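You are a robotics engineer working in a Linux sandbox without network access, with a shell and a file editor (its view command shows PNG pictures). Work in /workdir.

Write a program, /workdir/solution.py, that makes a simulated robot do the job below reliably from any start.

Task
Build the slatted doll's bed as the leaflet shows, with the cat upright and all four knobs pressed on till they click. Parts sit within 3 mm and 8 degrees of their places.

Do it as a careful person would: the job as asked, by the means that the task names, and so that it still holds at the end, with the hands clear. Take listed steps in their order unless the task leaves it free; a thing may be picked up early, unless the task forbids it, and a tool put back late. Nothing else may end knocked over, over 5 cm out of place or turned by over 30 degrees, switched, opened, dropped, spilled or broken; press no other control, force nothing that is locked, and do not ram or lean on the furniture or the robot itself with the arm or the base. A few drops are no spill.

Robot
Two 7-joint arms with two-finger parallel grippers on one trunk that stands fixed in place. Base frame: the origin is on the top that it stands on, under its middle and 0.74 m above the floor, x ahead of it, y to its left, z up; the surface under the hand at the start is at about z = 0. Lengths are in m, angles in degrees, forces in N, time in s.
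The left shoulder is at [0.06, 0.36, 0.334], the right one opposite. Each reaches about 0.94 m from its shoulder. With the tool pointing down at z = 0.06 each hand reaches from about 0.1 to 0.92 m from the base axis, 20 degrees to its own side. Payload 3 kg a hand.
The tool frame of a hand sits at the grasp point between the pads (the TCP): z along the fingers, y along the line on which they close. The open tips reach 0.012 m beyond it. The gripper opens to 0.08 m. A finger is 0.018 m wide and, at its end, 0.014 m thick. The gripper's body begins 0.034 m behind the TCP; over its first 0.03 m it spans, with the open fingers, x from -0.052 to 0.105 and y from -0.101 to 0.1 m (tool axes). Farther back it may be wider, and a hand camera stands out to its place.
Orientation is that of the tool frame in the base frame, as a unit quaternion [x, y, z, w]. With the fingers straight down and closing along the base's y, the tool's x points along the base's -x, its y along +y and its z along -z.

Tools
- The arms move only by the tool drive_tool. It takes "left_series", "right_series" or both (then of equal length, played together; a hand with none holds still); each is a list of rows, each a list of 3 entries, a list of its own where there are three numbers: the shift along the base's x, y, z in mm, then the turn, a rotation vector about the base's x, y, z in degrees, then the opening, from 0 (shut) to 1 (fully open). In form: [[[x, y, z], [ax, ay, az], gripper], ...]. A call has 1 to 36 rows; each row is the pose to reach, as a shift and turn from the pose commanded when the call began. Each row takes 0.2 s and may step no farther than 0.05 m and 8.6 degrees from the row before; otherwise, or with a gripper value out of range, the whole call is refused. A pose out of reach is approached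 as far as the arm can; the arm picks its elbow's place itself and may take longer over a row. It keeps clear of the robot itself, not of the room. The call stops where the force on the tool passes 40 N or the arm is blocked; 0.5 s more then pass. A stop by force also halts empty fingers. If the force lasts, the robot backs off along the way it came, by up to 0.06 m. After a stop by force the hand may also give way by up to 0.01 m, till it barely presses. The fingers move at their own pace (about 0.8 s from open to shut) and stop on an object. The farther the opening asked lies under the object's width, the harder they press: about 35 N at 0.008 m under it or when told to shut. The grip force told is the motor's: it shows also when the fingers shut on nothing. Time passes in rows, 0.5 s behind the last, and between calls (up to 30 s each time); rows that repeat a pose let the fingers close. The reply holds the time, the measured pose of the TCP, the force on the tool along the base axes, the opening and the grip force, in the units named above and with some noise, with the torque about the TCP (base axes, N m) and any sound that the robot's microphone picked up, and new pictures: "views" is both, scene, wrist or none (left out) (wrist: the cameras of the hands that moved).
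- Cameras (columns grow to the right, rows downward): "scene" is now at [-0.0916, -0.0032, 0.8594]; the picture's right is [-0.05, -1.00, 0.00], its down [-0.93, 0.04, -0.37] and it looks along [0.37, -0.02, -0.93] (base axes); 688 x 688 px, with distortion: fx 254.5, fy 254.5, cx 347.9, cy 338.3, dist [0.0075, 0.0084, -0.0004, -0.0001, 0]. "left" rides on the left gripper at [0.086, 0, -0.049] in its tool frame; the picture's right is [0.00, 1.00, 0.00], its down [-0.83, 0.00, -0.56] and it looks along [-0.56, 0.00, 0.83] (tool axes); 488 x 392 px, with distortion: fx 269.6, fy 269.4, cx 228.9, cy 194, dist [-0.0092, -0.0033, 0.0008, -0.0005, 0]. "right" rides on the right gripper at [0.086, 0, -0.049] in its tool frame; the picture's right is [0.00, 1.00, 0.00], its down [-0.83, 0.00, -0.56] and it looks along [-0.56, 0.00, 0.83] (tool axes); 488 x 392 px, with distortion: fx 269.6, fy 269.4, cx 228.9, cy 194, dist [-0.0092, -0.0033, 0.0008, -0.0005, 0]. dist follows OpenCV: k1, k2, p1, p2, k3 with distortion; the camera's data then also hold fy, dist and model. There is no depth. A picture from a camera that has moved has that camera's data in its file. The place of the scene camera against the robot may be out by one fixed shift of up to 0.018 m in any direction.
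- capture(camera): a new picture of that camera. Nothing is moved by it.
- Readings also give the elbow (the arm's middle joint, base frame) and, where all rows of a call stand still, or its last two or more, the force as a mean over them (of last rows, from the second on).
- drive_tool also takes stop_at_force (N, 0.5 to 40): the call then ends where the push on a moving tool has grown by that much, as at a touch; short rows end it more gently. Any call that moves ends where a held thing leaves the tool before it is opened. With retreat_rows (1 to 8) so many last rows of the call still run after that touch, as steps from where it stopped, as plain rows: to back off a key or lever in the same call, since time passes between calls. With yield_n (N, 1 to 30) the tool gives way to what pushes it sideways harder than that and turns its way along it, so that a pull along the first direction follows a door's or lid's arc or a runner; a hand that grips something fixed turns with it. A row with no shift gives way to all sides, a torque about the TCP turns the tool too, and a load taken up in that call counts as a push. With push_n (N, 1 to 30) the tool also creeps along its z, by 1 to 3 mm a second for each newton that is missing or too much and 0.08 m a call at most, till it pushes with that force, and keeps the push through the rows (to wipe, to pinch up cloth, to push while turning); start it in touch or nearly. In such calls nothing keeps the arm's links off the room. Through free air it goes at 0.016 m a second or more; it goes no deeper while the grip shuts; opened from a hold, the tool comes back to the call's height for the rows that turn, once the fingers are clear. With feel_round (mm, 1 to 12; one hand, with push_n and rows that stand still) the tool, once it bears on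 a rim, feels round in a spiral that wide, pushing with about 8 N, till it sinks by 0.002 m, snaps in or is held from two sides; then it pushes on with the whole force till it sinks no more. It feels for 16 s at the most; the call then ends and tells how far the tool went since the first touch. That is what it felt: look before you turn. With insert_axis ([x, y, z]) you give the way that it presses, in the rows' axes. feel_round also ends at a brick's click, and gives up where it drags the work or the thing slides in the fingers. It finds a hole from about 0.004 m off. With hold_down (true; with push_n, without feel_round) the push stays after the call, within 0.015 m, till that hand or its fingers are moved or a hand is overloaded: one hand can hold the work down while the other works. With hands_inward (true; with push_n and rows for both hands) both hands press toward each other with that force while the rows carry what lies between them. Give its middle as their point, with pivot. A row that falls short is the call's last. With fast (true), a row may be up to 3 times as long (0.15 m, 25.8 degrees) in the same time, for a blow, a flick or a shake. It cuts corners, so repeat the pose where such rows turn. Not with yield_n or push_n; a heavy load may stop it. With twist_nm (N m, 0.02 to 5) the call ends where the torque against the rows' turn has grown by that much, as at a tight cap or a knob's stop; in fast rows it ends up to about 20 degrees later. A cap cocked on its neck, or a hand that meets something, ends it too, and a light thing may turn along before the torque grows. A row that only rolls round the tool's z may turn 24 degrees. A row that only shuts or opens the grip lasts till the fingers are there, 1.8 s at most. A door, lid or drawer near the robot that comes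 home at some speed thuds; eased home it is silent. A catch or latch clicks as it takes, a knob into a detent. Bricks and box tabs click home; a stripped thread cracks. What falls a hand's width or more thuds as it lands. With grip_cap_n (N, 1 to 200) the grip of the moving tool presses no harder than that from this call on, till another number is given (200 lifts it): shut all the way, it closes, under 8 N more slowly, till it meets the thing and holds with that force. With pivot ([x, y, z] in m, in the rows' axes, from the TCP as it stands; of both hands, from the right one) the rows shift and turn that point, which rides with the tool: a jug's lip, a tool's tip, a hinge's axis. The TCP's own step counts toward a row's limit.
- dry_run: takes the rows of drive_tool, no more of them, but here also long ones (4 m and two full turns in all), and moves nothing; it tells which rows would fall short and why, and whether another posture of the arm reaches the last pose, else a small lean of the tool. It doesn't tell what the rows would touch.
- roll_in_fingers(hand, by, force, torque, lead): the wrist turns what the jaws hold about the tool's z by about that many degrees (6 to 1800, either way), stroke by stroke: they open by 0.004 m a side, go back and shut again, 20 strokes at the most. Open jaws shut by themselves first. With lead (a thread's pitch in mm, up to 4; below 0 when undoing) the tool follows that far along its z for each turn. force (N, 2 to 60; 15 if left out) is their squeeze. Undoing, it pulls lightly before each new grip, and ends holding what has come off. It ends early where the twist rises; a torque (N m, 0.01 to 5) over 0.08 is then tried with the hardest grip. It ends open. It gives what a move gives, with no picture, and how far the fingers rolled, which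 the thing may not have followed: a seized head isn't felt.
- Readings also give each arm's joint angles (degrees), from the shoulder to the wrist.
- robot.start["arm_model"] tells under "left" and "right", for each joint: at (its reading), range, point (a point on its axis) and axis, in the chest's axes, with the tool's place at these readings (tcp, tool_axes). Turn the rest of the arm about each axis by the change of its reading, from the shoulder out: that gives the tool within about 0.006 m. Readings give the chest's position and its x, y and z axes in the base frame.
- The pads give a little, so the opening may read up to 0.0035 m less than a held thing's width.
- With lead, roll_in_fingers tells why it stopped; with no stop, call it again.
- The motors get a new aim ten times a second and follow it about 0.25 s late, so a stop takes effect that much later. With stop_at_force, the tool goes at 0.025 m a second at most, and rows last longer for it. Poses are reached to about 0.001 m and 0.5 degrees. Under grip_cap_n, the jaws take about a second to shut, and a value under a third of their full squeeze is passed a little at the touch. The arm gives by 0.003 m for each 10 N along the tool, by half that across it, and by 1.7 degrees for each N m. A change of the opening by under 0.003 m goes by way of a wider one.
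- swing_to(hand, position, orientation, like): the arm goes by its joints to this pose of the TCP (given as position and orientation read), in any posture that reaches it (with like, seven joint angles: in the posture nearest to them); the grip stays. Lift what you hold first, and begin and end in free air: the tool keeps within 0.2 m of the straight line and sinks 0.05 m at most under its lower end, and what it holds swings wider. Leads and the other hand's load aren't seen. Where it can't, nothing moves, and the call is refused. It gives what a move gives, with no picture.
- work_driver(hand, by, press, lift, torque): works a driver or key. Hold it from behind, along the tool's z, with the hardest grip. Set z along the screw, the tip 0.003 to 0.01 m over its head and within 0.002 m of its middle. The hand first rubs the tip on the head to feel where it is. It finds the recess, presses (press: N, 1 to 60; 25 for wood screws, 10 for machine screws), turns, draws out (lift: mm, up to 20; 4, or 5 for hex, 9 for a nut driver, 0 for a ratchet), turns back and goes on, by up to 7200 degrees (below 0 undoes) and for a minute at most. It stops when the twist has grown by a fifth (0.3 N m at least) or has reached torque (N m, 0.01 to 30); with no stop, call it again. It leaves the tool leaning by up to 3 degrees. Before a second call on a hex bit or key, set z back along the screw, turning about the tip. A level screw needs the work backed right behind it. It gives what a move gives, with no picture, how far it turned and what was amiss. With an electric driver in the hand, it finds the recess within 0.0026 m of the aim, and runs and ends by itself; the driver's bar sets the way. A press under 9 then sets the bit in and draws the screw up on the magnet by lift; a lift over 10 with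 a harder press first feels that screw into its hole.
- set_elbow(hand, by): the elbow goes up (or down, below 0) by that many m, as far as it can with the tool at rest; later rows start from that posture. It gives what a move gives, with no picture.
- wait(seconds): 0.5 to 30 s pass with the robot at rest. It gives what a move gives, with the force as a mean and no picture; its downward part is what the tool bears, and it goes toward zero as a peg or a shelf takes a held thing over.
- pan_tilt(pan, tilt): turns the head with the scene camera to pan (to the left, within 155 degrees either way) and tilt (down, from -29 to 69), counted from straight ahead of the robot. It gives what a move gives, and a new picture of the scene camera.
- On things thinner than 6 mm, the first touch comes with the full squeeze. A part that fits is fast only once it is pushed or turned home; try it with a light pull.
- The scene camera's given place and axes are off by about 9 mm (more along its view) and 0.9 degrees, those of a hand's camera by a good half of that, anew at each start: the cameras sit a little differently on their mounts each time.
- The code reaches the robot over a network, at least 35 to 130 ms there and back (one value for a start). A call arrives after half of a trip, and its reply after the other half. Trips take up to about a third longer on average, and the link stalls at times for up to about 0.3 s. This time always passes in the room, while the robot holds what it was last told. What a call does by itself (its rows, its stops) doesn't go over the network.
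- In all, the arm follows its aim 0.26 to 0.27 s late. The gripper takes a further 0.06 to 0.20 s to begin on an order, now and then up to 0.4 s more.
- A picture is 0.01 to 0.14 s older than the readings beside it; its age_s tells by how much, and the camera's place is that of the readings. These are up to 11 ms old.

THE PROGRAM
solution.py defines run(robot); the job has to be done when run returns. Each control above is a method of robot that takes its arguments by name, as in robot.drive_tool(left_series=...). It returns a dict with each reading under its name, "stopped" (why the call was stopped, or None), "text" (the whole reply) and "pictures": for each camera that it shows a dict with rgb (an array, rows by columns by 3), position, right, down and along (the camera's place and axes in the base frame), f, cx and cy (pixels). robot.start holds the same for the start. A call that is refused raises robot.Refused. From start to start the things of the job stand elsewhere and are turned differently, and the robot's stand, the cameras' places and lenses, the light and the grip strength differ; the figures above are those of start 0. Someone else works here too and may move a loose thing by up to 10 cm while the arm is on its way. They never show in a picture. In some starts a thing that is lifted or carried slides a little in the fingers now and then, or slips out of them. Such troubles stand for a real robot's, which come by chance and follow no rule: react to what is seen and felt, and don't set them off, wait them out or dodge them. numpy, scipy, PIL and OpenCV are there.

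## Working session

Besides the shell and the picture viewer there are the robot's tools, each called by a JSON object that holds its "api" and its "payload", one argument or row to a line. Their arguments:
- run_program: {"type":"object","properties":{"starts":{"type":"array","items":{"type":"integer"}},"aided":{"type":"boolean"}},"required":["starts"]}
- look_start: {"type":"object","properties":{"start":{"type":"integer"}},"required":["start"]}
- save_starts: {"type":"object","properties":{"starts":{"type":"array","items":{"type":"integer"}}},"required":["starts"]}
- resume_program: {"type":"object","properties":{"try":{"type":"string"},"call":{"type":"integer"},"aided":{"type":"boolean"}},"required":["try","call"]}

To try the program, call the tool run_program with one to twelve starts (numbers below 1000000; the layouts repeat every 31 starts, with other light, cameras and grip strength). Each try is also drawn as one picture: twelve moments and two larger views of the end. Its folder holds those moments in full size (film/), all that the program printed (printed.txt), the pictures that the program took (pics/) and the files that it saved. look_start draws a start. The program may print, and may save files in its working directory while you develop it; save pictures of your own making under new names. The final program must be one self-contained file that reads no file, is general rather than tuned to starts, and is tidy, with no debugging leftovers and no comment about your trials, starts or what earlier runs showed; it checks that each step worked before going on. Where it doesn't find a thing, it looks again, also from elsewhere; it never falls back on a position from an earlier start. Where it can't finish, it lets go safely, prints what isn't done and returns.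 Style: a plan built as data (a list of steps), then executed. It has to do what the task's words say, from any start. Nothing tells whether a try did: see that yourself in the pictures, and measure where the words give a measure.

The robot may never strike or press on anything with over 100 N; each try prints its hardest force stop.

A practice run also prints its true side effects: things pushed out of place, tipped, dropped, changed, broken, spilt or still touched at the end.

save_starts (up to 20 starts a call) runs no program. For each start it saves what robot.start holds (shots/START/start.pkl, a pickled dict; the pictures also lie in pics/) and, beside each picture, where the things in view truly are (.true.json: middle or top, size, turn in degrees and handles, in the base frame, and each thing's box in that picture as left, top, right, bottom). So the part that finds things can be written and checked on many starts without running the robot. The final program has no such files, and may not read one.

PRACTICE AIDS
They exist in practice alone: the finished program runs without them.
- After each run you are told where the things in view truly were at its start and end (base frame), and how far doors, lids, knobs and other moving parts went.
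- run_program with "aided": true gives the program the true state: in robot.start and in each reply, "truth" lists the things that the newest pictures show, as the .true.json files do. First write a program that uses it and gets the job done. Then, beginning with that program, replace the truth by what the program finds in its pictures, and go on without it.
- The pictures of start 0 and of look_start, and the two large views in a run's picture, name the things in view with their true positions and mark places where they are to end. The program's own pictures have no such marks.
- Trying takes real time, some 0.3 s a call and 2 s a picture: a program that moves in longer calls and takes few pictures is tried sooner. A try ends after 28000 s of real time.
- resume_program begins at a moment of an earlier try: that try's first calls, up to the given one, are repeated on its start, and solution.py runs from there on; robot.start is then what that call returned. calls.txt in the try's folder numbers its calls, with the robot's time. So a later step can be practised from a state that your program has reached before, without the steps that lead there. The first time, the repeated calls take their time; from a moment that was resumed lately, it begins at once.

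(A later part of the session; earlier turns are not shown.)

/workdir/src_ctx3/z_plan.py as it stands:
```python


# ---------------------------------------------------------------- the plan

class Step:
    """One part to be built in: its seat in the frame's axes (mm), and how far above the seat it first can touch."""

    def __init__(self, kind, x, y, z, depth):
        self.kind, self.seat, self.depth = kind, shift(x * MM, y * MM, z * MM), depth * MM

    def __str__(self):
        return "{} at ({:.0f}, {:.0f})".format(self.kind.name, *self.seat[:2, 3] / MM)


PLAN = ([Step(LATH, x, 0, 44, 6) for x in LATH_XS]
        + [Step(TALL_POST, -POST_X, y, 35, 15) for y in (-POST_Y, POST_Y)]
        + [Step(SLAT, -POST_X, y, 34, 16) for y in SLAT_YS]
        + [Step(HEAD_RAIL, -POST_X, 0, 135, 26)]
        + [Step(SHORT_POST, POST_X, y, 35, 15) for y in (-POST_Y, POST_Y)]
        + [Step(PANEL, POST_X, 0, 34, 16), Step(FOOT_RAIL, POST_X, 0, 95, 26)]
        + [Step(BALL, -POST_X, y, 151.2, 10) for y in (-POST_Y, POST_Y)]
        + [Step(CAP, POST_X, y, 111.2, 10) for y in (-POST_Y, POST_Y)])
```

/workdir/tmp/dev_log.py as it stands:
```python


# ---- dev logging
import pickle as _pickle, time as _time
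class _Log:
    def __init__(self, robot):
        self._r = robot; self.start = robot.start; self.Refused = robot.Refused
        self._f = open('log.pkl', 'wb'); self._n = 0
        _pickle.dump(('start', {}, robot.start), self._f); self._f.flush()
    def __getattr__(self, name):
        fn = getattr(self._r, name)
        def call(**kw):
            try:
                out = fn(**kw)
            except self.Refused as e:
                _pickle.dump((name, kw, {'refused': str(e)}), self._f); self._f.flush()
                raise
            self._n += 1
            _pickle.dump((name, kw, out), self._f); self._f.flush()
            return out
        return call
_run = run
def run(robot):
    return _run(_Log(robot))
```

```bash
cd /workdir && ls && wc -l src/* && cat build.sh && cat tmp/x5.py
```

```text
__pycache__
build.sh
old
pics
runs
shots
solution.py
src
src_ctx3
start0
tmp
    95 src/a_head.py
    73 src/b_kin.py
   138 src/c_boxes.py
   197 src/d_shape.py
   207 src/e_view.py
   133 src/f_reach.py
   132 src/g_rig.py
    52 src/h_calibrate.py
   253 src/i_find.py
   176 src/j_bench.py
   182 src/k_grasp.py
   148 src/l_eyes.py
   251 src/m_route.py
   398 src/n_build.py
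    40 src/z_plan.py
  2475 total
#!/bin/bash
# usage: build.sh exp FILE | dev [FILE] | final
cd /workdir
case $1 in
 exp) cat src/[a-y]_*.py $2 tmp/dev_log.py > solution.py;;
 dev) cat src/[a-z]_*.py $2 tmp/dev_log.py > solution.py;;
 final) cat src/[a-z]_*.py | grep -v '#DEV$' > solution.py;;
esac
python -m py_compile solution.py && wc -l solution.py
def run(robot):
    m=Mover(robot); rig=m.rig
    for hand in HANDS: rig.slide(hand,(0,0,max(.001,.37-rig.tool(hand)[2,3])),.04)
    m.bench.foreign=box((-400,-150,0),(1200,2000,130))+box((500,-2000,0),(1200,2000,290))
    rig.set_jaws('left',.025)
    for park in ([-55,-35,0,125,0,90,-45],[0,-30,-62,112,-25,78,-45]):
        m.travel('right',np.array(park,float)); note('park',rig.joints('right'))
        for y,z,yaw in ((-.36,.07,0),(-.32,.11,180),(-.27,.07,0),(-.20,.07,0),(-.40,.11,0)):
            mk=lambda x: shift(x,y,z)@turn('z',yaw)@DOWN
            j=m.arm('left').posture(mk(.38),limit=25)[0]
            try: m.travel('left',j,mk(.38))
            except Trouble as e: note(e); continue
            last=.38
            for x in np.arange(.365,.1,-.015):
                T=mk(x); j=nearest_posture('left',T,rig.joints('left'))
                if j is None: note('noik'); break
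                try: rig.swing_to('left',T,j); last=x
                except Trouble as e: break
            jl=rig.joints('left'); arm=m.arm('left'); P=link_poses('left',jl)
            gl=min(room_at(P[:,k],l,arm.foreign,.2)[0] for k,l in LINKS['left'].items()); H=PALM+WRIST
            gh=room_at(rig.tool('left')[None],H,arm.foreign,.2)[0]; gp=room_at(rig.tool('left')[None],H,PEDESTALS,.2)[0]
            reach=last
            for x in np.arange(last-.01,.1,-.01):
                a,b=difference(rig.tool('left'),mk(x))
                if 'every row' in rig.ask('dry_run',**rig.series('left',[a],[b]))['text']: reach=x
                else: break
            note(y,z,yaw,'swing to %.3f rows to %.3f'%(last,reach),'links %.0f hand %.0f ped %.0f'%(gl*1e3,gh*1e3,gp*1e3),'wrist %.3f'%from_shoulder('right',rig.tool('left')),jl.round())
            rig.slide('left',(.38-last,0,0.0),.025)
        m.travel('left',np.array([0,-20,0,130,0,65,0.]))
```

```bash
cd /workdir && cat src/a_head.py src/b_kin.py src/c_boxes.py src/f_reach.py
```

```text
"""Builds the slatted doll's bed with two arms, guided by the hand cameras and the force readings."""
import contextlib
import copy
import functools
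import itertools
import re

import cv2
import numpy as np
from scipy import ndimage
from scipy.optimize import least_squares
from scipy.spatial.transform import Rotation

HANDS = ("left", "right")
OTHER = {"left": "right", "right": "left"}
MM = 0.001
VERBOSE = 0  #DEV
def note(*words, end="\n"):  #DEV
    with open("log.txt", "a") as f: print(*words, end=end, file=f)  #DEV


class Trouble(Exception):
    """A step did not go as planned."""


# ---------------------------------------------------------------- poses (4 x 4 matrices)

def pose(position=(0, 0, 0), axes=np.eye(3)):
    out = np.eye(4)
    out[:3, :3], out[:3, 3] = axes, position
    return out


def shift(x=0.0, y=0.0, z=0.0):
    return pose((x, y, z))


def axes_about(axis, radians):
    """Rotation matrices about axis 0, 1 or 2, for one angle or an array of them."""
    radians = np.asarray(radians, float)
    i, j = (axis + 1) % 3, (axis + 2) % 3
    out = np.zeros(radians.shape + (3, 3))
    out[..., axis, axis] = 1
    out[..., i, i] = out[..., j, j] = np.cos(radians)
    out[..., j, i] = np.sin(radians)
    out[..., i, j] = -out[..., j, i]
    return out


def turn(axis, degrees):
    return pose(axes=axes_about("xyz".index(axis), np.radians(degrees)))


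def twist(values):
    """The pose for a shift (m) and a rotation vector (radians)."""
    return pose(values[:3], cv2.Rodrigues(np.array(values[3:6], float))[0])


def inverse(a):
    return pose(-a[:3, :3].T @ a[:3, 3], a[:3, :3].T)


def apply(a, points):
    return np.asarray(points, float) @ a[:3, :3].T + a[:3, 3]


def unit(vectors):
    vectors = np.asarray(vectors, float)
    return vectors / np.maximum(np.linalg.norm(vectors, axis=-1, keepdims=True), 1e-12)


def difference(a, b):
    """The shift (m) and the rotation vector (degrees), in base axes, that take pose a to pose b."""
    return b[:3, 3] - a[:3, 3], Rotation.from_matrix(b[:3, :3] @ a[:3, :3].T).as_rotvec(degrees=True)


def apart(a, b):
    """Distance (m) and angle (degrees) between two poses."""
    return tuple(float(np.linalg.norm(v)) for v in difference(a, b))


def between(a, b, share):
    step, spin = difference(a, b)
    return pose(a[:3, 3] + share * step, Rotation.from_rotvec(share * spin, degrees=True).as_matrix() @ a[:3, :3])


def yaw_of(a):
    return float(np.degrees(np.arctan2(a[1, 0], a[0, 0])))


def wrap(degrees, period=360.0):
    return (degrees + period / 2) % period - period / 2


DOWN = turn("y", 180)


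# ---------------------------------------------------------------- the arms' geometry

SIDE = {"left": -1.0, "right": 1.0}
SHOULDER = {"left": np.array([0.06, 0.36, 0.334]), "right": np.array([0.06, -0.36, 0.334])}
UPPER_ARM = np.array([0.0825, 0, 0.316])
FOREARM = np.array([-0.0825, 0, 0.384])
WRIST_TO_TOOL = np.array([-0.088, 0, 0.207])
JOINT_LOW = np.array([-164.0, -99, -164, 6, -164, -33, -209])
JOINT_HIGH = np.array([164.0, 99, 164, 172.5, 164, 160, 119])
JOINT_COMFORT = np.array([20.0, 20, 20, 12, 20, 15, 20])


def link_poses(hand, joints):
    """For rows of joint angles in degrees, the pose of the link after each joint; the last is the tool's."""
    q = np.radians(np.atleast_2d(joints))
    links, axes, point = np.tile(np.eye(4), (len(q), 7, 1, 1)), np.eye(3), SHOULDER[hand]
    for k, offset in enumerate((None, None, None, UPPER_ARM, FOREARM, None, WRIST_TO_TOOL)):
        point = point if offset is None else point + axes @ offset
        axes = axes @ (axes_about(1, q[:, k]) if k % 2 else axes_about(2, SIDE[hand] * q[:, k]))
        links[:, k, :3, :3], links[:, k, :3, 3] = axes, point
    return links


def tool_pose(hand, joints):
    return link_poses(hand, joints)[0, 6]


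def postures(hand, tool, step=4.0):
    """Rows of joint angles, within the joints' ranges, that put the tool at this pose."""
    side = SIDE[hand]
    q7 = np.radians(np.arange(JOINT_LOW[6] + 1, JOINT_HIGH[6], step))
    hand_axes = tool[:3, :3] @ axes_about(2, -side * q7)
    reach = tool[:3, 3] - hand_axes @ WRIST_TO_TOOL - SHOULDER[hand]
    upper, fore = np.linalg.norm(UPPER_ARM), np.linalg.norm(FOREARM)
    cosine = ((reach ** 2).sum(1) - upper ** 2 - fore ** 2) / (2 * upper * fore)
    q4 = np.arctan2(*UPPER_ARM[::2]) - np.arctan2(*FOREARM[::2]) + np.arccos(np.clip(cosine, -1, 1))
    in_forearm = axes_about(1, -q4) @ UPPER_ARM + FOREARM
    in_hand = np.einsum("nji,nj->ni", hand_axes, reach)
    sine = -in_hand[:, 1] / np.where(np.abs(in_forearm[:, 0]) < 1e-9, 1e-9, in_forearm[:, 0])
    keep = (np.abs(cosine) < 1) & (np.abs(sine) <= 1)
    q7, q4, hand_axes, in_forearm, in_hand, sine = (
        np.concatenate([v[keep]] * 2) for v in (q7, q4, hand_axes, in_forearm, in_hand, sine))
    q5 = np.arcsin(sine)
    q5[len(q5) // 2:] = np.pi - q5[len(q5) // 2:]
    q6 = np.arctan2(in_forearm[:, 0] * np.cos(q5), in_forearm[:, 2]) - np.arctan2(in_hand[:, 0], in_hand[:, 2])
    arm = hand_axes @ axes_about(1, -q6) @ axes_about(2, -q5) @ axes_about(1, -q4)
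    rows = []
    for lean in (1, -1):
        q1 = np.arctan2(lean * arm[:, 1, 2], lean * arm[:, 0, 2])
        q2 = lean * np.arccos(np.clip(arm[:, 2, 2], -1, 1))
        q3 = np.arctan2(lean * arm[:, 2, 1], -lean * arm[:, 2, 0])
        rows.append(np.degrees(np.stack([side * q1, q2, side * q3, q4, side * q5, q6, q7], 1)))
    rows = np.concatenate(rows)
    middle = (JOINT_LOW + JOINT_HIGH) / 2
    rows = wrap(rows - middle) + middle
    return rows[((rows > JOINT_LOW) & (rows < JOINT_HIGH)).all(1)]


def strain(joints):
    """How awkward postures are: near the joints' ends, twisted, or with the wrist nearly straight."""
    room = np.minimum(joints - JOINT_LOW, JOINT_HIGH - joints)
    return ((np.maximum(0, 1 - room / JOINT_COMFORT) ** 2).sum(-1) * 8 + (joints[..., 2] / 45) ** 2
            + (joints[..., 4] / 110) ** 2 + np.maximum(0, np.abs(joints[..., 4]) - 95) / 3 + np.maximum(0, 1 - joints[..., 3] / 50) * 4)


def nearest_posture(hand, tool, joints):
    """The posture for this pose that the arm would come to from these joint angles, or None."""
    rows = postures(hand, tool, 2.0)
    if not len(rows):
        return None
    return rows[((((rows - joints) / 25) ** 2).sum(1) + strain(rows)).argmin()]


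# ---------------------------------------------------------------- boxes: what takes up room and hides things

class Boxes:
    """Boxes by pose and half size, each with a rounded skin of its own thickness."""

    def __init__(self, where=(), half=(), skin=0.0):
        self.where = np.reshape(np.asarray(where, float), (-1, 4, 4))
        self.half = np.reshape(np.asarray(half, float), (-1, 3))
        self.skin = np.zeros(len(self.half)) + skin

    def __len__(self):
        return len(self.half)

    def __getitem__(self, index):
        return Boxes(self.where[index], self.half[index], self.skin[index])

    def __add__(self, other):
        return Boxes(np.concatenate([self.where, other.where]), np.concatenate([self.half, other.half]),
                     np.concatenate([self.skin, other.skin]))

    def grown(self, by):
        return Boxes(self.where, self.half, self.skin + by)

    def moved(self, poses):
        """The boxes at one pose, or at each of several in turn."""
        poses = np.reshape(poses, (-1, 1, 4, 4))
        return Boxes(poses @ self.where, np.tile(self.half, (len(poses), 1)), np.tile(self.skin, len(poses)))


def joined(boxes):
    return sum(boxes, Boxes())


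def box(low, high, skin=0.0):
    """A box between two corners, in mm."""
    corners = np.array([low, high]) * MM
    return Boxes(shift(*corners.mean(0)), np.abs(corners[1] - corners[0]) / 2, skin * MM)


def rod(start, end, radius):
    """A rod with round ends between two points, in mm."""
    start, end = np.array(start) * MM, np.array(end) * MM
    axes = Rotation.align_vectors([end - start], [(0, 0, 1)])[0].as_matrix()
    return Boxes(pose((start + end) / 2, axes), (0, 0, np.linalg.norm(end - start) / 2), radius * MM)


def nearest_within(where, half, points):
    own = np.einsum("...ji,...j->...i", where[..., :3, :3], points - where[..., :3, 3])
    return where[..., :3, 3] + np.einsum("...ij,...j->...i", where[..., :3, :3], np.clip(own, -half, half))


def gaps(one, two, far=0.03):
    """For each of the first boxes, the room between it and the second ones: below 0 where they meet."""
    out = np.full(len(one), far)
    if not len(one) or not len(two):
        return out
    middles = one.where[:, :3, 3]
    own = (middles - two.where[:, None, :3, 3]) @ two.where[:, :3, :3]
    rough = np.linalg.norm(np.maximum(np.abs(own) - two.half[:, None], 0), axis=2) - two.skin[:, None]
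    j, i = np.nonzero(rough - np.linalg.norm(one.half, axis=1) - one.skin < far)
    a, b = one[i], two[j]
    on_b = b.where[:, :3, 3]
    for _ in range(3):
        on_a = nearest_within(a.where, a.half, on_b)
        on_b = nearest_within(b.where, b.half, on_a)
    axes_a, axes_b = a.where[:, :3, :3].transpose(0, 2, 1), b.where[:, :3, :3].transpose(0, 2, 1)
    crossed = np.cross(axes_a[:, :, None], axes_b[:, None]).reshape(-1, 9, 3)
    ways = np.concatenate([axes_a, axes_b, crossed, (on_b - on_a)[:, None]], 1)
    lengths = np.linalg.norm(ways, axis=2)
    room = (np.abs(ways @ (b.where[:, :3, 3:] - a.where[:, :3, 3:]))
            - np.abs(ways @ a.where[:, :3, :3]) @ a.half[:, :, None]
            - np.abs(ways @ b.where[:, :3, :3]) @ b.half[:, :, None])[..., 0]
    room = np.where(lengths > 1e-6, room / np.maximum(lengths, 1e-6), -1).max(1)
    np.minimum.at(out, i, room - a.skin - b.skin)
    return out


def room_at(poses, boxes, others, far=0.03):
    """For each pose (or row of poses) of some boxes, the least room between them and others."""
    return gaps(boxes.moved(poses), others, far).reshape(len(poses), -1).min(1)


def hidden(points, eye, boxes, slack=0.0):
    """Which of the points lie behind one of the boxes, seen from the eye."""
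    out = np.zeros(len(points), bool)
    rays = points - eye
    lengths = np.linalg.norm(rays, axis=1)
    short = 1 - (max(slack, 0) * 2 + 0.5 * MM) / lengths
    half = boxes.half + boxes.skin[:, None] + slack
    towards, sizes = boxes.where[:, :3, 3] - eye, np.linalg.norm(half, axis=1)
    along = towards @ (rays / lengths[:, None]).T
    aside = (towards ** 2).sum(1)[:, None] - along ** 2
    j, i = np.nonzero((aside < sizes[:, None] ** 2) & (along > -sizes[:, None]) & (along < lengths + sizes[:, None]))
    axes = boxes.where[:, :3, :3]
    start, way = -np.einsum("bji,bj->bi", axes, towards)[j], np.einsum("bji,bj->bi", axes[j], rays[i])
    way[np.abs(way) < 1e-9] = 1e-9
    one, two = (-half[j] - start) / way, (half[j] - start) / way
    enter, leave = np.minimum(one, two).max(1), np.maximum(one, two).min(1)
    out[i[(enter < leave) & (enter > 0) & (enter < short[i])]] = True
    return out


# ---------------------------------------------------------------- the robot's body

MOUNT = shift(0.086, 0, -0.049) @ turn("y", -34.2) @ turn("z", 90)
TABLE = box((-400, -2000, -300), (1200, 2000, 0))
MAST = box((-70, -25, 70), (70, 25, 106), 2) + rod((0, 0, 0), (0, 0, 35), 46) + rod((0, 0, 100), (-160, 0, 850), 17)
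PEDESTAL = (box((-154, -85, 0), (25, 85, 12), 10) + box((-110, -25, 0), (10, 25, 25), 60)
            + rod((0, 0, 0), (0, 0, 270), 64))
PEDESTALS = joined(PEDESTAL.moved(shift(*SHOULDER[hand][:2])) for hand in HANDS)
LINKS = {hand: {0: rod((0, -70, 0), (0, 70, 0), 62),
                2: rod((0, 0, 0), (0, 0, 220), 62) + rod((0, 0, 220), (82, 0, 316), 62),
                3: rod((0, -55, 0), (0, 55, 0), 58) + rod((0, 0, 0), (-82, 0, 100), 62),
                4: (rod((0, 0, -280), (0, 0, -220), 60) + rod((0, 50 * side, -200), (0, 85 * side, -30), 42)
                    + rod((0, 0, 0), (0, 84 * side, 0), 53)),
                5: rod((0, 0, 0), (-88, 0, 0), 48)} for hand, side in SIDE.items()}
WRIST = rod((0, 0, -130), (0, 0, -255), 47)
PALM = (box((-18, -97, -145), (18, 97, -38), 4) + box((-52, -18, -82), (-20, 18, -42))
        + box((-14, -14, -27), (14, 14, 1)).moved(MOUNT) + rod((25, 0, -92), (85, 0, -72), 7))
FINGER = (box((-9, 0, -5.5), (9, 14.5, 12)) + box((-10.5, 13, -34), (10.5, 26.5, -22))
          + box((-10, -10, -36), (10, 0, -2)).moved(shift(0, 0.0145, 0.012) @ turn("x", 19.4)))
PAD = np.array([(x, 0, z) for x in np.arange(-8.5, 9) for z in np.arange(-4.5, 12)]) * MM
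PAD_MIDDLE = PAD.mean(0)


def finger_boxes(opening):
    return FINGER.moved([shift(y=opening / 2), turn("z", 180) @ shift(y=opening / 2)])


def hand_boxes(opening):
    return finger_boxes(opening) + PALM + WRIST.grown(0.004)


def arm_boxes(hand, joints):
    poses = link_poses(hand, joints)
    return joined(link.moved(poses[:, k]) for k, link in LINKS[hand].items())


# ---------------------------------------------------------------- where an arm can be, and its ways

PARKED = np.array([-55.0, -35, 0, 125, 0, 90, -45])
ARM_MARGIN, BODY_MARGIN, TRAVEL_MARGIN = 0.012, 0.010, 0.015
LINK_MARGIN, PEDESTAL_MARGIN = 0.024, 0.03
LEAST_REACH, CROWDED = 0.246, 0.29


def from_shoulder(hand, tools):
    """How far the wrist is from a shoulder, for tool poses."""
    wrists = tools[..., :3, 3] - WRIST_TO_TOOL[2] * tools[..., :3, 2]
    return np.linalg.norm(wrists - SHOULDER[hand], axis=-1)


def parked_boxes(hand):
    return arm_boxes(hand, PARKED) + hand_boxes(0.08).moved(tool_pose(hand, PARKED))


class Arm:
    """One arm among obstacles, with the jaws at some opening and perhaps a load (boxes in the tool's axes)."""

    def __init__(self, hand, things, other_arm, opening=0.08, load=Boxes()):
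        self.hand, self.things, self.opening, self.load = hand, things + TABLE, opening, load
        self.foreign, self.body = MAST + other_arm, MAST + other_arm + PEDESTALS.grown(PEDESTAL_MARGIN)

    def hand_room(self, tools):
        """For tool poses, the least room from the hand and its load to the things and to the robot's body."""
        tools = np.reshape(tools, (-1, 4, 4))
        tips, palm = finger_boxes(self.opening) + self.load, PALM + WRIST.grown(0.004)
        return (room_at(tools, tips + palm, self.things),
                np.minimum(room_at(tools, palm, self.body), room_at(tools, tips, self.foreign + PEDESTALS)))

    def links_room(self, joints):
        """For rows of joint angles, the least room that the links have beyond their margins."""
        poses = link_poses(self.hand, joints)
        rooms, palm = [from_shoulder(self.hand, poses[:, 6]) - LEAST_REACH], PALM + WRIST
        around = self.things.grown(ARM_MARGIN) + self.foreign.grown(LINK_MARGIN)
        for k, link in LINKS[self.hand].items():
            others = around if k < 4 else around + PEDESTALS.grown(ARM_MARGIN)
            rooms.append(room_at(poses[:, k], link, others, 0.001))
        for k in (0, 2):
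            tools = np.linalg.inv(poses[:, k]) @ poses[:, 6]
            rooms.append(room_at(tools, palm, LINKS[self.hand][k].grown(BODY_MARGIN), 0.001))
        return np.min(rooms, 0)

    def posture(self, tool, near=None, limit=12.0):
        """The easiest free posture for a tool pose and its strain; with near, one that is also close to that."""
        rows = postures(self.hand, tool, 3.0)
        costs = strain(rows) + (0 if near is None else (((rows - near) / 25) ** 2).sum(1))
        order = np.argsort(costs)[:(costs < limit).sum()]
        for some in (order[:1], order[1:40:3]):
            free = some[self.links_room(rows[some]) > 0] if len(some) else some
            if len(free):
                return rows[free[0]], float(costs[free[0]])
        return None, np.inf

    def column(self, tool, joints, rise):
        """Postures along a straight shift of the tool, 3 cm apart at most, or None where the arm can't follow."""
        rows = [joints]
        count = int(np.ceil(np.linalg.norm(rise) / 0.03))
        for k in range(1, count + 1):
            rows.append(self.posture(shift(*np.multiply(rise, k / count)) @ tool, rows[-1], 26.0)[0])
            if rows[-1] is None or np.abs(rows[-1] - rows[-2]).max() > 25:
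                return None
        return rows

    def clear(self, start, end, growth=0.1):
        """Whether the even turn of all joints from one posture to another is free. Where an end has less room than
        the margins ask for, the room has to grow on the way from there."""
        rows = np.linspace(start, end, int(np.abs(end - start) @ [0.8, 0.8, 0.5, 0.5, 0.3, 0.3, 0.15] / 1.2) + 3)
        tools = link_poses(self.hand, rows)[:, 6]
        gone = np.append(0, np.linalg.norm(np.diff(tools[:, :3, 3], axis=0), axis=1).cumsum())

        def enough(room):
            least = np.minimum(room[0] + growth * gone, room[-1] + growth * (gone[-1] - gone))
            return (room >= np.minimum(0, least - 0.002)).all()

        things, body = self.hand_room(tools)
        return enough(things - TRAVEL_MARGIN) and enough(body - BODY_MARGIN) and enough(self.links_room(rows))

    def room(self, joints):
        """The least room that a posture leaves beyond the margins for travel."""
        things, body = self.hand_room(tool_pose(self.hand, joints))
        return min(things[0] - TRAVEL_MARGIN, body[0] - BODY_MARGIN, self.links_room(joints)[0])

    def ladder(self, joints):
        """Postures that take the tool up from a posture in steps, as far as the arm gets."""
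        rungs, tool = [joints], tool_pose(self.hand, joints)
        outward = unit((tool[:3, 3] - SHOULDER[self.hand]) * [1, 1, 0])
        while tool[2, 3] < 0.42 and len(rungs) < 9:
            for aside, up in ((0, 0.06), (0.04, 0.06), (-0.04, 0.06), (0.05, 0.02), (-0.05, 0.02)):
                higher = shift(*(outward * aside + [0, 0, up])) @ tool
                rung = self.posture(higher, rungs[-1], 45.0)[0]
                if (rung is not None and self.room(rung) > min(0, self.room(rungs[-1]) - 0.001)
                        and self.clear(rungs[-1], rung, 0.0)):
                    rungs, tool = rungs + [rung], higher
                    break
            else:
                break
        return rungs

    def way(self, start, end, random, roundabout=False):
        """Postures to swing through, from the one after start to end; None if no free way is found."""
        if not roundabout and self.clear(start, end):
            return [end]
        up, down = self.ladder(start), self.ladder(end)
        pairs = sorted(itertools.product(range(len(up)), range(len(down))), key=lambda p: sum(p) + max(p))
        for i, j in pairs[1:] * (not roundabout):
            if self.clear(up[i], down[j]):
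                return self.straightened(up[:i + 1] + down[j::-1])
        for attempt in range(150):
            i, j = random.integers(len(up)), random.integers(len(down))
            via = up[i] + random.uniform() * (down[j] - up[i])
            via += random.uniform(0, 0.7) * (np.array([via[0], -15, 0, 105, 0, 70, via[6]]) - via)
            via = np.clip(via + random.normal(size=7) * (8 + attempt / 6), JOINT_LOW + 10, JOINT_HIGH - 10)
            if self.room(via) > 0 and self.clear(up[i], via) and self.clear(via, down[j]):
                return self.straightened(up[:i + 1] + [via]) + self.straightened([via] + down[j::-1])
        return None

    def straightened(self, rows):
        out, i = [], 0
        while i < len(rows) - 1:
            i = next(j for j in range(len(rows) - 1, i, -1) if j == i + 1 or self.clear(rows[i], rows[j]))
            out.append(rows[i])
        return out


def camera_pose(target, distance, azimuth, lean):
    """The tool pose from which its camera looks at a point: toward the azimuth, leaning from straight down."""
    camera = shift(*target) @ turn("z", azimuth) @ turn("y", -lean) @ DOWN @ turn("z", 90) @ shift(z=-distance)
    return camera @ inverse(MOUNT)
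```

```bash
cd /workdir && cat src/g_rig.py src/j_bench.py src/z_plan.py
```

```text
# ---------------------------------------------------------------- driving the robot

class Dropped(Trouble):
    """What a hand held has left it."""


class Refusal(Trouble):
    """The robot would not carry out a call."""


class Rig:
    """The robot's calls, with the last readings and what each hand holds."""

    def __init__(self, robot):
        self.robot, self.reading = robot, robot.start
        self.jaws = {hand: min(self.width(hand), 0.08) for hand in HANDS}
        self.holding, self.sounds = dict.fromkeys(HANDS), []
        self.cameras = {hand: Camera() for hand in HANDS}

    def tool(self, hand):
        return pose(self.reading[f"{hand}_position"], Rotation.from_quat(self.reading[f"{hand}_orientation"]).as_matrix())

    def joints(self, hand):
        return np.array(self.reading[f"{hand}_joint angles"], float)

    def width(self, hand):
        return float(self.reading[f"{hand}_grip_width"])

    def force(self, hand):
        return np.array(self.reading[f"{hand}_ft_force"], float)

    def boxes(self, hand):
        return arm_boxes(hand, self.joints(hand)) + hand_boxes(self.width(hand)).moved(self.tool(hand))

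    def has_clicked(self):
        """Whether a knob has clicked home since the sounds were cleared, and no knob has popped off after that."""
        return [sound for sound in ["pop"] + self.sounds if sound != "thud"][-1] != "pop"

    def ask(self, name, **arguments):
        try:
            return getattr(self.robot, name)(**arguments)
        except self.robot.Refused as refusal:
            raise Refusal(f"{name} was refused: {refusal}") from None

    def call(self, name, **arguments):
        """Makes a call that moves the robot; tells why it was stopped, if it was."""
        self.reading = self.ask(name, **arguments)
        for line in self.reading["text"].splitlines():
            self.sounds += re.findall(r"snap|click|pop|thud", line) if line.startswith("heard") else []
        for hand, width in self.holding.items():
            if width is not None and self.width(hand) < width - max(0.003, 0.25 * width):
                self.holding[hand] = None
                raise Dropped(hand)
        return self.reading["stopped"]

    def view(self, hand):
        body = MAST + PEDESTALS + self.boxes(OTHER[hand]) + finger_boxes(self.width(hand)).moved(self.tool(hand))
        return View(self.robot.capture(camera=hand)["pictures"][hand], self.cameras[hand], self.tool(hand), body)

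    def swing_to(self, hand, tool, like):
        stopped = self.call("swing_to", hand=hand, position=tool[:3, 3].tolist(),
                            orientation=Rotation.from_matrix(tool[:3, :3]).as_quat().tolist(), like=like.tolist())
        if stopped or apart(self.tool(hand), tool)[0] > 0.006:
            raise Trouble(f"the {hand} arm did not get there ({stopped})")

    def swing(self, hand, joints, tool=None):
        """Turns all joints evenly, in pieces short enough for the tool to go nearly straight. Close to the robot's
        body swings are refused: there it goes on by rows, in which the arm picks its own posture, and gives False."""
        rows = np.linspace(self.joints(hand), joints, 17)
        tools = link_poses(hand, rows)[:, 6]
        tools[-1] = tools[-1] if tool is None else tool
        for end in (16, 8, 4, 2):
            points = tools[:end + 1, :3, 3]
            bow = np.linalg.norm(points - np.linspace(points[0], points[-1], end + 1), axis=1).max()
            if bow < 0.12 and points[:, 2].min() > min(points[0, 2], points[-1, 2]) - 0.03:
                try:
                    self.swing_to(hand, tools[end], rows[end])
                    return end == 16 or self.swing(hand, joints, tool)
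                except Refusal:
                    if np.abs(rows[end] - rows[0]).max() < 40:
                        break
        if not any(self.lead(hand, tools[2:end + 1:2]) for end in (16, 8, 4)):
            raise Refusal(f"the {hand} arm can't go that way")
        return False

    def lead(self, hand, tools, pace=0.025):
        """Leads the tool through poses by rows, if a dry run finds them all in reach. Tells whether it did."""
        way = [self.tool(hand)]
        for tool in tools:
            distance, angle = apart(way[-1], tool)
            count = int(max(distance / pace, angle / 6)) + 1
            way += [between(way[-1], tool, k / count) for k in range(1, count + 1)]
        shifts, turns = zip(*(difference(way[0], tool) for tool in way[1:] + way[-1:]))
        if len(way) > 36 or np.linalg.norm(turns, axis=1).max() > 170:
            return False
        if "fall short" in self.ask("dry_run", **self.series(hand, shifts, turns))["text"]:
            return False
        note(" lead", end="")  #DEV
        stopped = self.rows(hand, shifts, turns)
        if apart(self.tool(hand), way[-1])[0] > 0.006:
            raise Trouble(f"the {hand} arm did not get there ({stopped})")
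        return True

    def place_tool(self, hand, tool):
        """Goes to a pose close by: by a swing, which ends more exactly, or else by rows."""
        try:
            self.swing_to(hand, tool, self.joints(hand))
        except Refusal:
            if not self.lead(hand, [tool], 0.01):
                raise

    def series(self, hand, shifts, turns):
        return {f"{hand}_series": [[(np.asarray(step) / MM).tolist(), np.asarray(spin, float).tolist(), self.jaws[hand] / 0.08]
                                   for step, spin in zip(shifts, turns)]}

    def rows(self, hand, shifts, turns=None, **options):
        """Plays shifts (m) and turns (degrees) from the pose at hand; tells why they were stopped, if they were."""
        turns = np.zeros((len(shifts), 3)) if turns is None else turns
        return self.call("drive_tool", **self.series(hand, shifts, turns), **options)

    def slide(self, hand, offset, pace=0.012, **options):
        """Goes straight by an offset, at a pace in m per row."""
        count = int(np.clip(np.ceil(np.linalg.norm(offset) / pace), 1, 35))
        return self.rows(hand, np.outer(np.minimum(np.arange(1, count + 2) / count, 1), offset), **options)

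    def set_jaws(self, hand, opening):
        self.jaws[hand] = float(np.clip(opening, 0, 0.08))
        if opening > 0:
            self.holding[hand] = None
        self.rows(hand, np.zeros((1, 3)))


# ---------------------------------------------------------------- what is known of the work top

KIT = {PANEL: 1, TALL_POST: 2, SLAT: 4, HEAD_RAIL: 1, LATH: 5, FOOT_RAIL: 1, SHORT_POST: 2, CAP: 2, BALL: 2}
UNSEEN = box((-400, -2000, 0), (1200, 2000, 150)) + box((500, -2000, 0), (1200, 2000, 290))


def is_within(point, region):
    return bool(((region[0] < point[:2]) & (point[:2] < region[1])).all())


class Thing:
    """A thing at a pose. One that stands in a socket of the holder can't be turned much against it. A loose part
    is free once it is known not to get shut in. A held one has an origin, and is askew if it sits badly in the hand."""

    def __init__(self, kind, at, in_holder=False):
        self.kind, self.at, self.in_holder = kind, at, in_holder
        self.is_free, self.is_askew, self.origin = False, False, None

    def followed(self, views, blockers, reach):
        """Its pose as the pictures show it, if it is still about where it was, and how well they bear that out."""
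        can_turn = self.kind is PANEL or not self.in_holder
        return follow(views, self.kind, self.at, blockers, reach, 4.0 * can_turn, EXPECTED)

    @property
    def boxes(self):
        return self.kind.shape.boxes.moved(self.at)

    @property
    def middle(self):
        return apply(self.at, self.kind.shape.middle)


class Bench:
    """The frame with the parts built into it (posed in its axes), the loose parts, those that are missed, and all
    else on the table: clutter, which may yet turn out to be a part, and what is foreign to the job."""

    def __init__(self):
        self.frame, self.holder, self.holder_home, self.leaflets = None, None, None, []
        self.built, self.loose, self.missed, self.clutter, self.foreign = [], [], [], Boxes(), UNSEEN

    def things(self):
        return [thing for thing in [self.frame, self.holder] + self.leaflets + self.loose + self.built if thing]

    def known(self, *left_out):
        def boxes(things):
            return joined(thing.boxes for thing in things if thing and thing not in left_out)

        standing = boxes([self.frame, self.holder] + self.leaflets + self.loose)
        return standing + boxes(self.built).moved(self.frame.at) if self.frame else standing

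    def obstacles(self, *left_out):
        return self.known(*left_out) + self.clutter + self.foreign

    def riders(self, thing):
        """A thing and the parts that go along when it is slid."""
        stuck = self.built if thing is self.frame else [part for part in self.loose if part.in_holder and thing is self.holder]
        return [thing] + stuck

    def slid(self, thing, offset):
        """The bench as it would be with a thing slid over the table."""
        def then(other):
            return Thing(other.kind, shift(*offset) @ other.at, other.in_holder) if other in self.riders(thing) else other

        bench = copy.copy(self)
        bench.frame, bench.holder, bench.loose = then(self.frame), then(self.holder), [then(part) for part in self.loose]
        return bench

    def parts(self, kind):
        return [part for part in self.loose if part.kind is kind]

    def open_seats(self, step):
        return [seat for seat in step.seats if all(part.at is not seat for part in self.built)]

    def lacking(self, kind):
        return KIT[kind] - sum(part.kind is kind for part in self.built + self.loose)

    def is_complete(self):
        return not any(self.lacking(kind) for kind in KIT)

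    def miss(self, part):
        self.loose.remove(part)
        self.missed.append(part)

    def find_holder(self, views):
        """The holder is taken the way round in which its sockets hold the most."""
        def filled(at):
            return sum(paint_share(views, kind, at @ socket, Boxes())[0] for kind in SOCKETS for socket in SOCKETS[kind])

        guesses = sum(proposals(views, HOLDER, HOLDER.rests[0], WHOLE_TABLE, self.known(), 3), [])
        if guesses:
            at = max(guesses, key=filled)
            content = joined(kind.shape.boxes.moved(at @ socket) for kind in SOCKETS for socket in SOCKETS[kind])
            at, score = follow(views, HOLDER, at, self.known() + content, 0.012, 5.0)
            print('holder', round(score, 2), round(filled(at), 1)) if VERBOSE else 0  #DEV
            self.holder = Thing(HOLDER, at) if score > 0.3 else None
            self.holder_home = apply(at, HOLDER.shape.middle)

    def find_in_holder(self, views):
        expected = [Thing(kind, self.holder.at @ socket, True) for kind in SOCKETS for socket in SOCKETS[kind] if self.holder]
        for part in expected:
            others = self.known() + joined(other.boxes for other in expected if other is not part)
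            if self.lacking(part.kind) and all(np.linalg.norm(part.middle - o.middle) > 0.02 for o in self.loose):
                at, score = part.followed(views, others, 0.003)
                print(part.kind.name, round(score, 2), (at - part.at)[:2, 3] * 1e3) if VERBOSE else 0  #DEV
                if score > LIKELY:
                    self.loose.append(Thing(part.kind, at, True))

    def find_loose(self, views, kind, region=WHOLE_TABLE):
        """Adds the parts of a kind that are lacking, as far as the pictures show them."""
        if self.lacking(kind):
            found = find(views, kind, self.known() + self.foreign, region, self.lacking(kind))
            print(kind.name, [(round(float(s), 2), round(a[2, 2])) for s, a in found]) if VERBOSE else 0  #DEV
            self.loose += [Thing(kind, at) for _, at in found]

    def find_fallen(self, views, kind, region):
        """The same from pictures taken all round a region, in which parts may also lie on other things."""
        while self.lacking(kind):
            blockers = self.known() + self.foreign
            found = find(views, kind, blockers, region, least=0.0)
            found += [part.followed(views, blockers, 0.004)[::-1] for part in self.missed if part.kind is kind
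                      and is_within(part.middle, region) and gaps(kind.shape.cores.moved(part.at), blockers).min() > -0.003]
            if all(score < 0.7 for score, _ in found):
                same_paint = self.known(*(thing for thing in self.things() if thing.kind.paint != kind.paint))
                found.append(find_tumbled(views, kind, blockers, same_paint, region))
            score, at = max(found, key=lambda item: item[0])
            note("  fallen", kind.name, np.round([s for s, _ in found], 2), "" if at is None else (apply(at, kind.shape.middle).round(3), at[2, :3].round(2)))  #DEV
            if score < LIKELY:
                return
            self.loose.append(Thing(kind, at))

    def update(self, views, region):
        """Brings up to date what these pictures show of a region. Parts that are no longer there are missed."""
        for thing in filter(None, [self.frame, self.holder] + self.loose):
            others = self.known(thing)
            painted, shown = paint_share(views, thing.kind, thing.at, others)
            if shown < 1.5 or not is_within(thing.middle, region):
                continue
            at, score = thing.followed(views, others, 0.004)
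            if score > LIKELY:
                change = at @ inverse(thing.at)
                for rider in self.riders(thing) if thing is self.holder else [thing]:
                    rider.at = change @ rider.at
            elif thing.kind not in KIT:
                note("  moved", thing.kind.name, round(score, 2))  #DEV
                self.find_again(views, thing, region)
            elif score < 0.3 and painted < 0.5 and thing in self.loose:
                note("  gone", thing.kind.name, round(score, 2), thing.middle.round(3))  #DEV
                self.miss(thing)
        self.find_in_holder(views)

    def find_again(self, views, thing, region):
        """Finds the frame or the holder after it was moved, taking it that it wasn't turned end for end."""
        others = joined(other.boxes for other in self.leaflets + self.loose if not other.in_holder)
        for _, at in find(views, thing.kind, others, region, least=0.3):
            thing.at = at if (at[:2, 0] @ thing.at[:2, 0]) > 0 else at @ turn("z", 180)
            if thing is self.holder:
                self.loose = [part for part in self.loose if not part.in_holder]

    def sort_clutter(self):
        """Forgets the clutter that has turned out to be a part. Once all parts are known, the rest is foreign."""
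        self.clutter = self.clutter[gaps(self.clutter, joined(part.boxes for part in self.loose)) > 0]
        if self.is_complete():
            self.clutter, self.foreign, self.missed = Boxes(), self.foreign + self.clutter, []

    def take_stock(self, views):
        self.leaflets, self.foreign = [Thing(LEAFLET, at) for at in find_leaflets(views)], Boxes()
        self.find_holder(views)
        self.find_in_holder(views)
        for kind in KIT:
            self.find_loose(views, kind)
        parts = joined(part.boxes for part in self.loose + [self.frame])
        self.leaflets = [leaflet for leaflet in self.leaflets if gaps(leaflet.boxes, parts).min() > -0.01]
        self.clutter = find_clutter(views, self.known())
        self.sort_clutter()


# ---------------------------------------------------------------- the plan

class Step:
    """A step of the leaflet: parts of one kind, their seats in the frame's axes (given in mm), and how they go in."""

    def __init__(self, name, kind, xs, ys, z, joint):
        self.name, self.kind, self.joint = name, kind, joint
        self.seats = [shift(x * MM, y * MM, z * MM) for x in xs for y in ys]


HEAD, FOOT, MIDDLE, SIDES = [-POST_X], [POST_X], [0], [-POST_Y, POST_Y]
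PLAN = [
    Step("lay the laths in the frame", LATH, LATH_XS, MIDDLE, 44, Joint(6, 12, 0.7)),
    Step("stand the tall posts at the head", TALL_POST, HEAD, SIDES, 35, Joint(15, 11, 6)),
    Step("stand the slats between them", SLAT, HEAD, SLAT_YS, 34, Joint(16, 11, 6)),
    Step("put the head rail on", HEAD_RAIL, HEAD, MIDDLE, 135, Joint(26, 14, 1)),
    Step("stand the short posts at the foot", SHORT_POST, FOOT, SIDES, 35, Joint(15, 11, 6)),
    Step("stand the cat panel between them", PANEL, FOOT, MIDDLE, 34, Joint(16, 11, 3)),
    Step("put the foot rail on", FOOT_RAIL, FOOT, MIDDLE, 95, Joint(26, 14, 1)),
    Step("press the ball knobs on at the head", BALL, HEAD, SIDES, 151.2, Joint(10, 7.5, 6.5, clicks=True)),
    Step("press the flat knobs on at the foot", CAP, FOOT, SIDES, 111.2, Joint(10, 7.5, 6.5, clicks=True)),
]


def run(robot):
    builder = Builder(robot)
    try:
        builder.survey()
        dump(builder)  #DEV
        for number in range(len(PLAN)):
            builder.carry_out(PLAN[number:])
    except Trouble as trouble:
        print(f"Stopped: {trouble}.")
    finally:
        builder.stand_clear()
    left = [step.name for step in PLAN if builder.bench.open_seats(step)]
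    left += ["press a knob on again"] * bool(builder.to_press)
    print("Not done: " + "; ".join(left) + "." if left else "The bed is built.")
```

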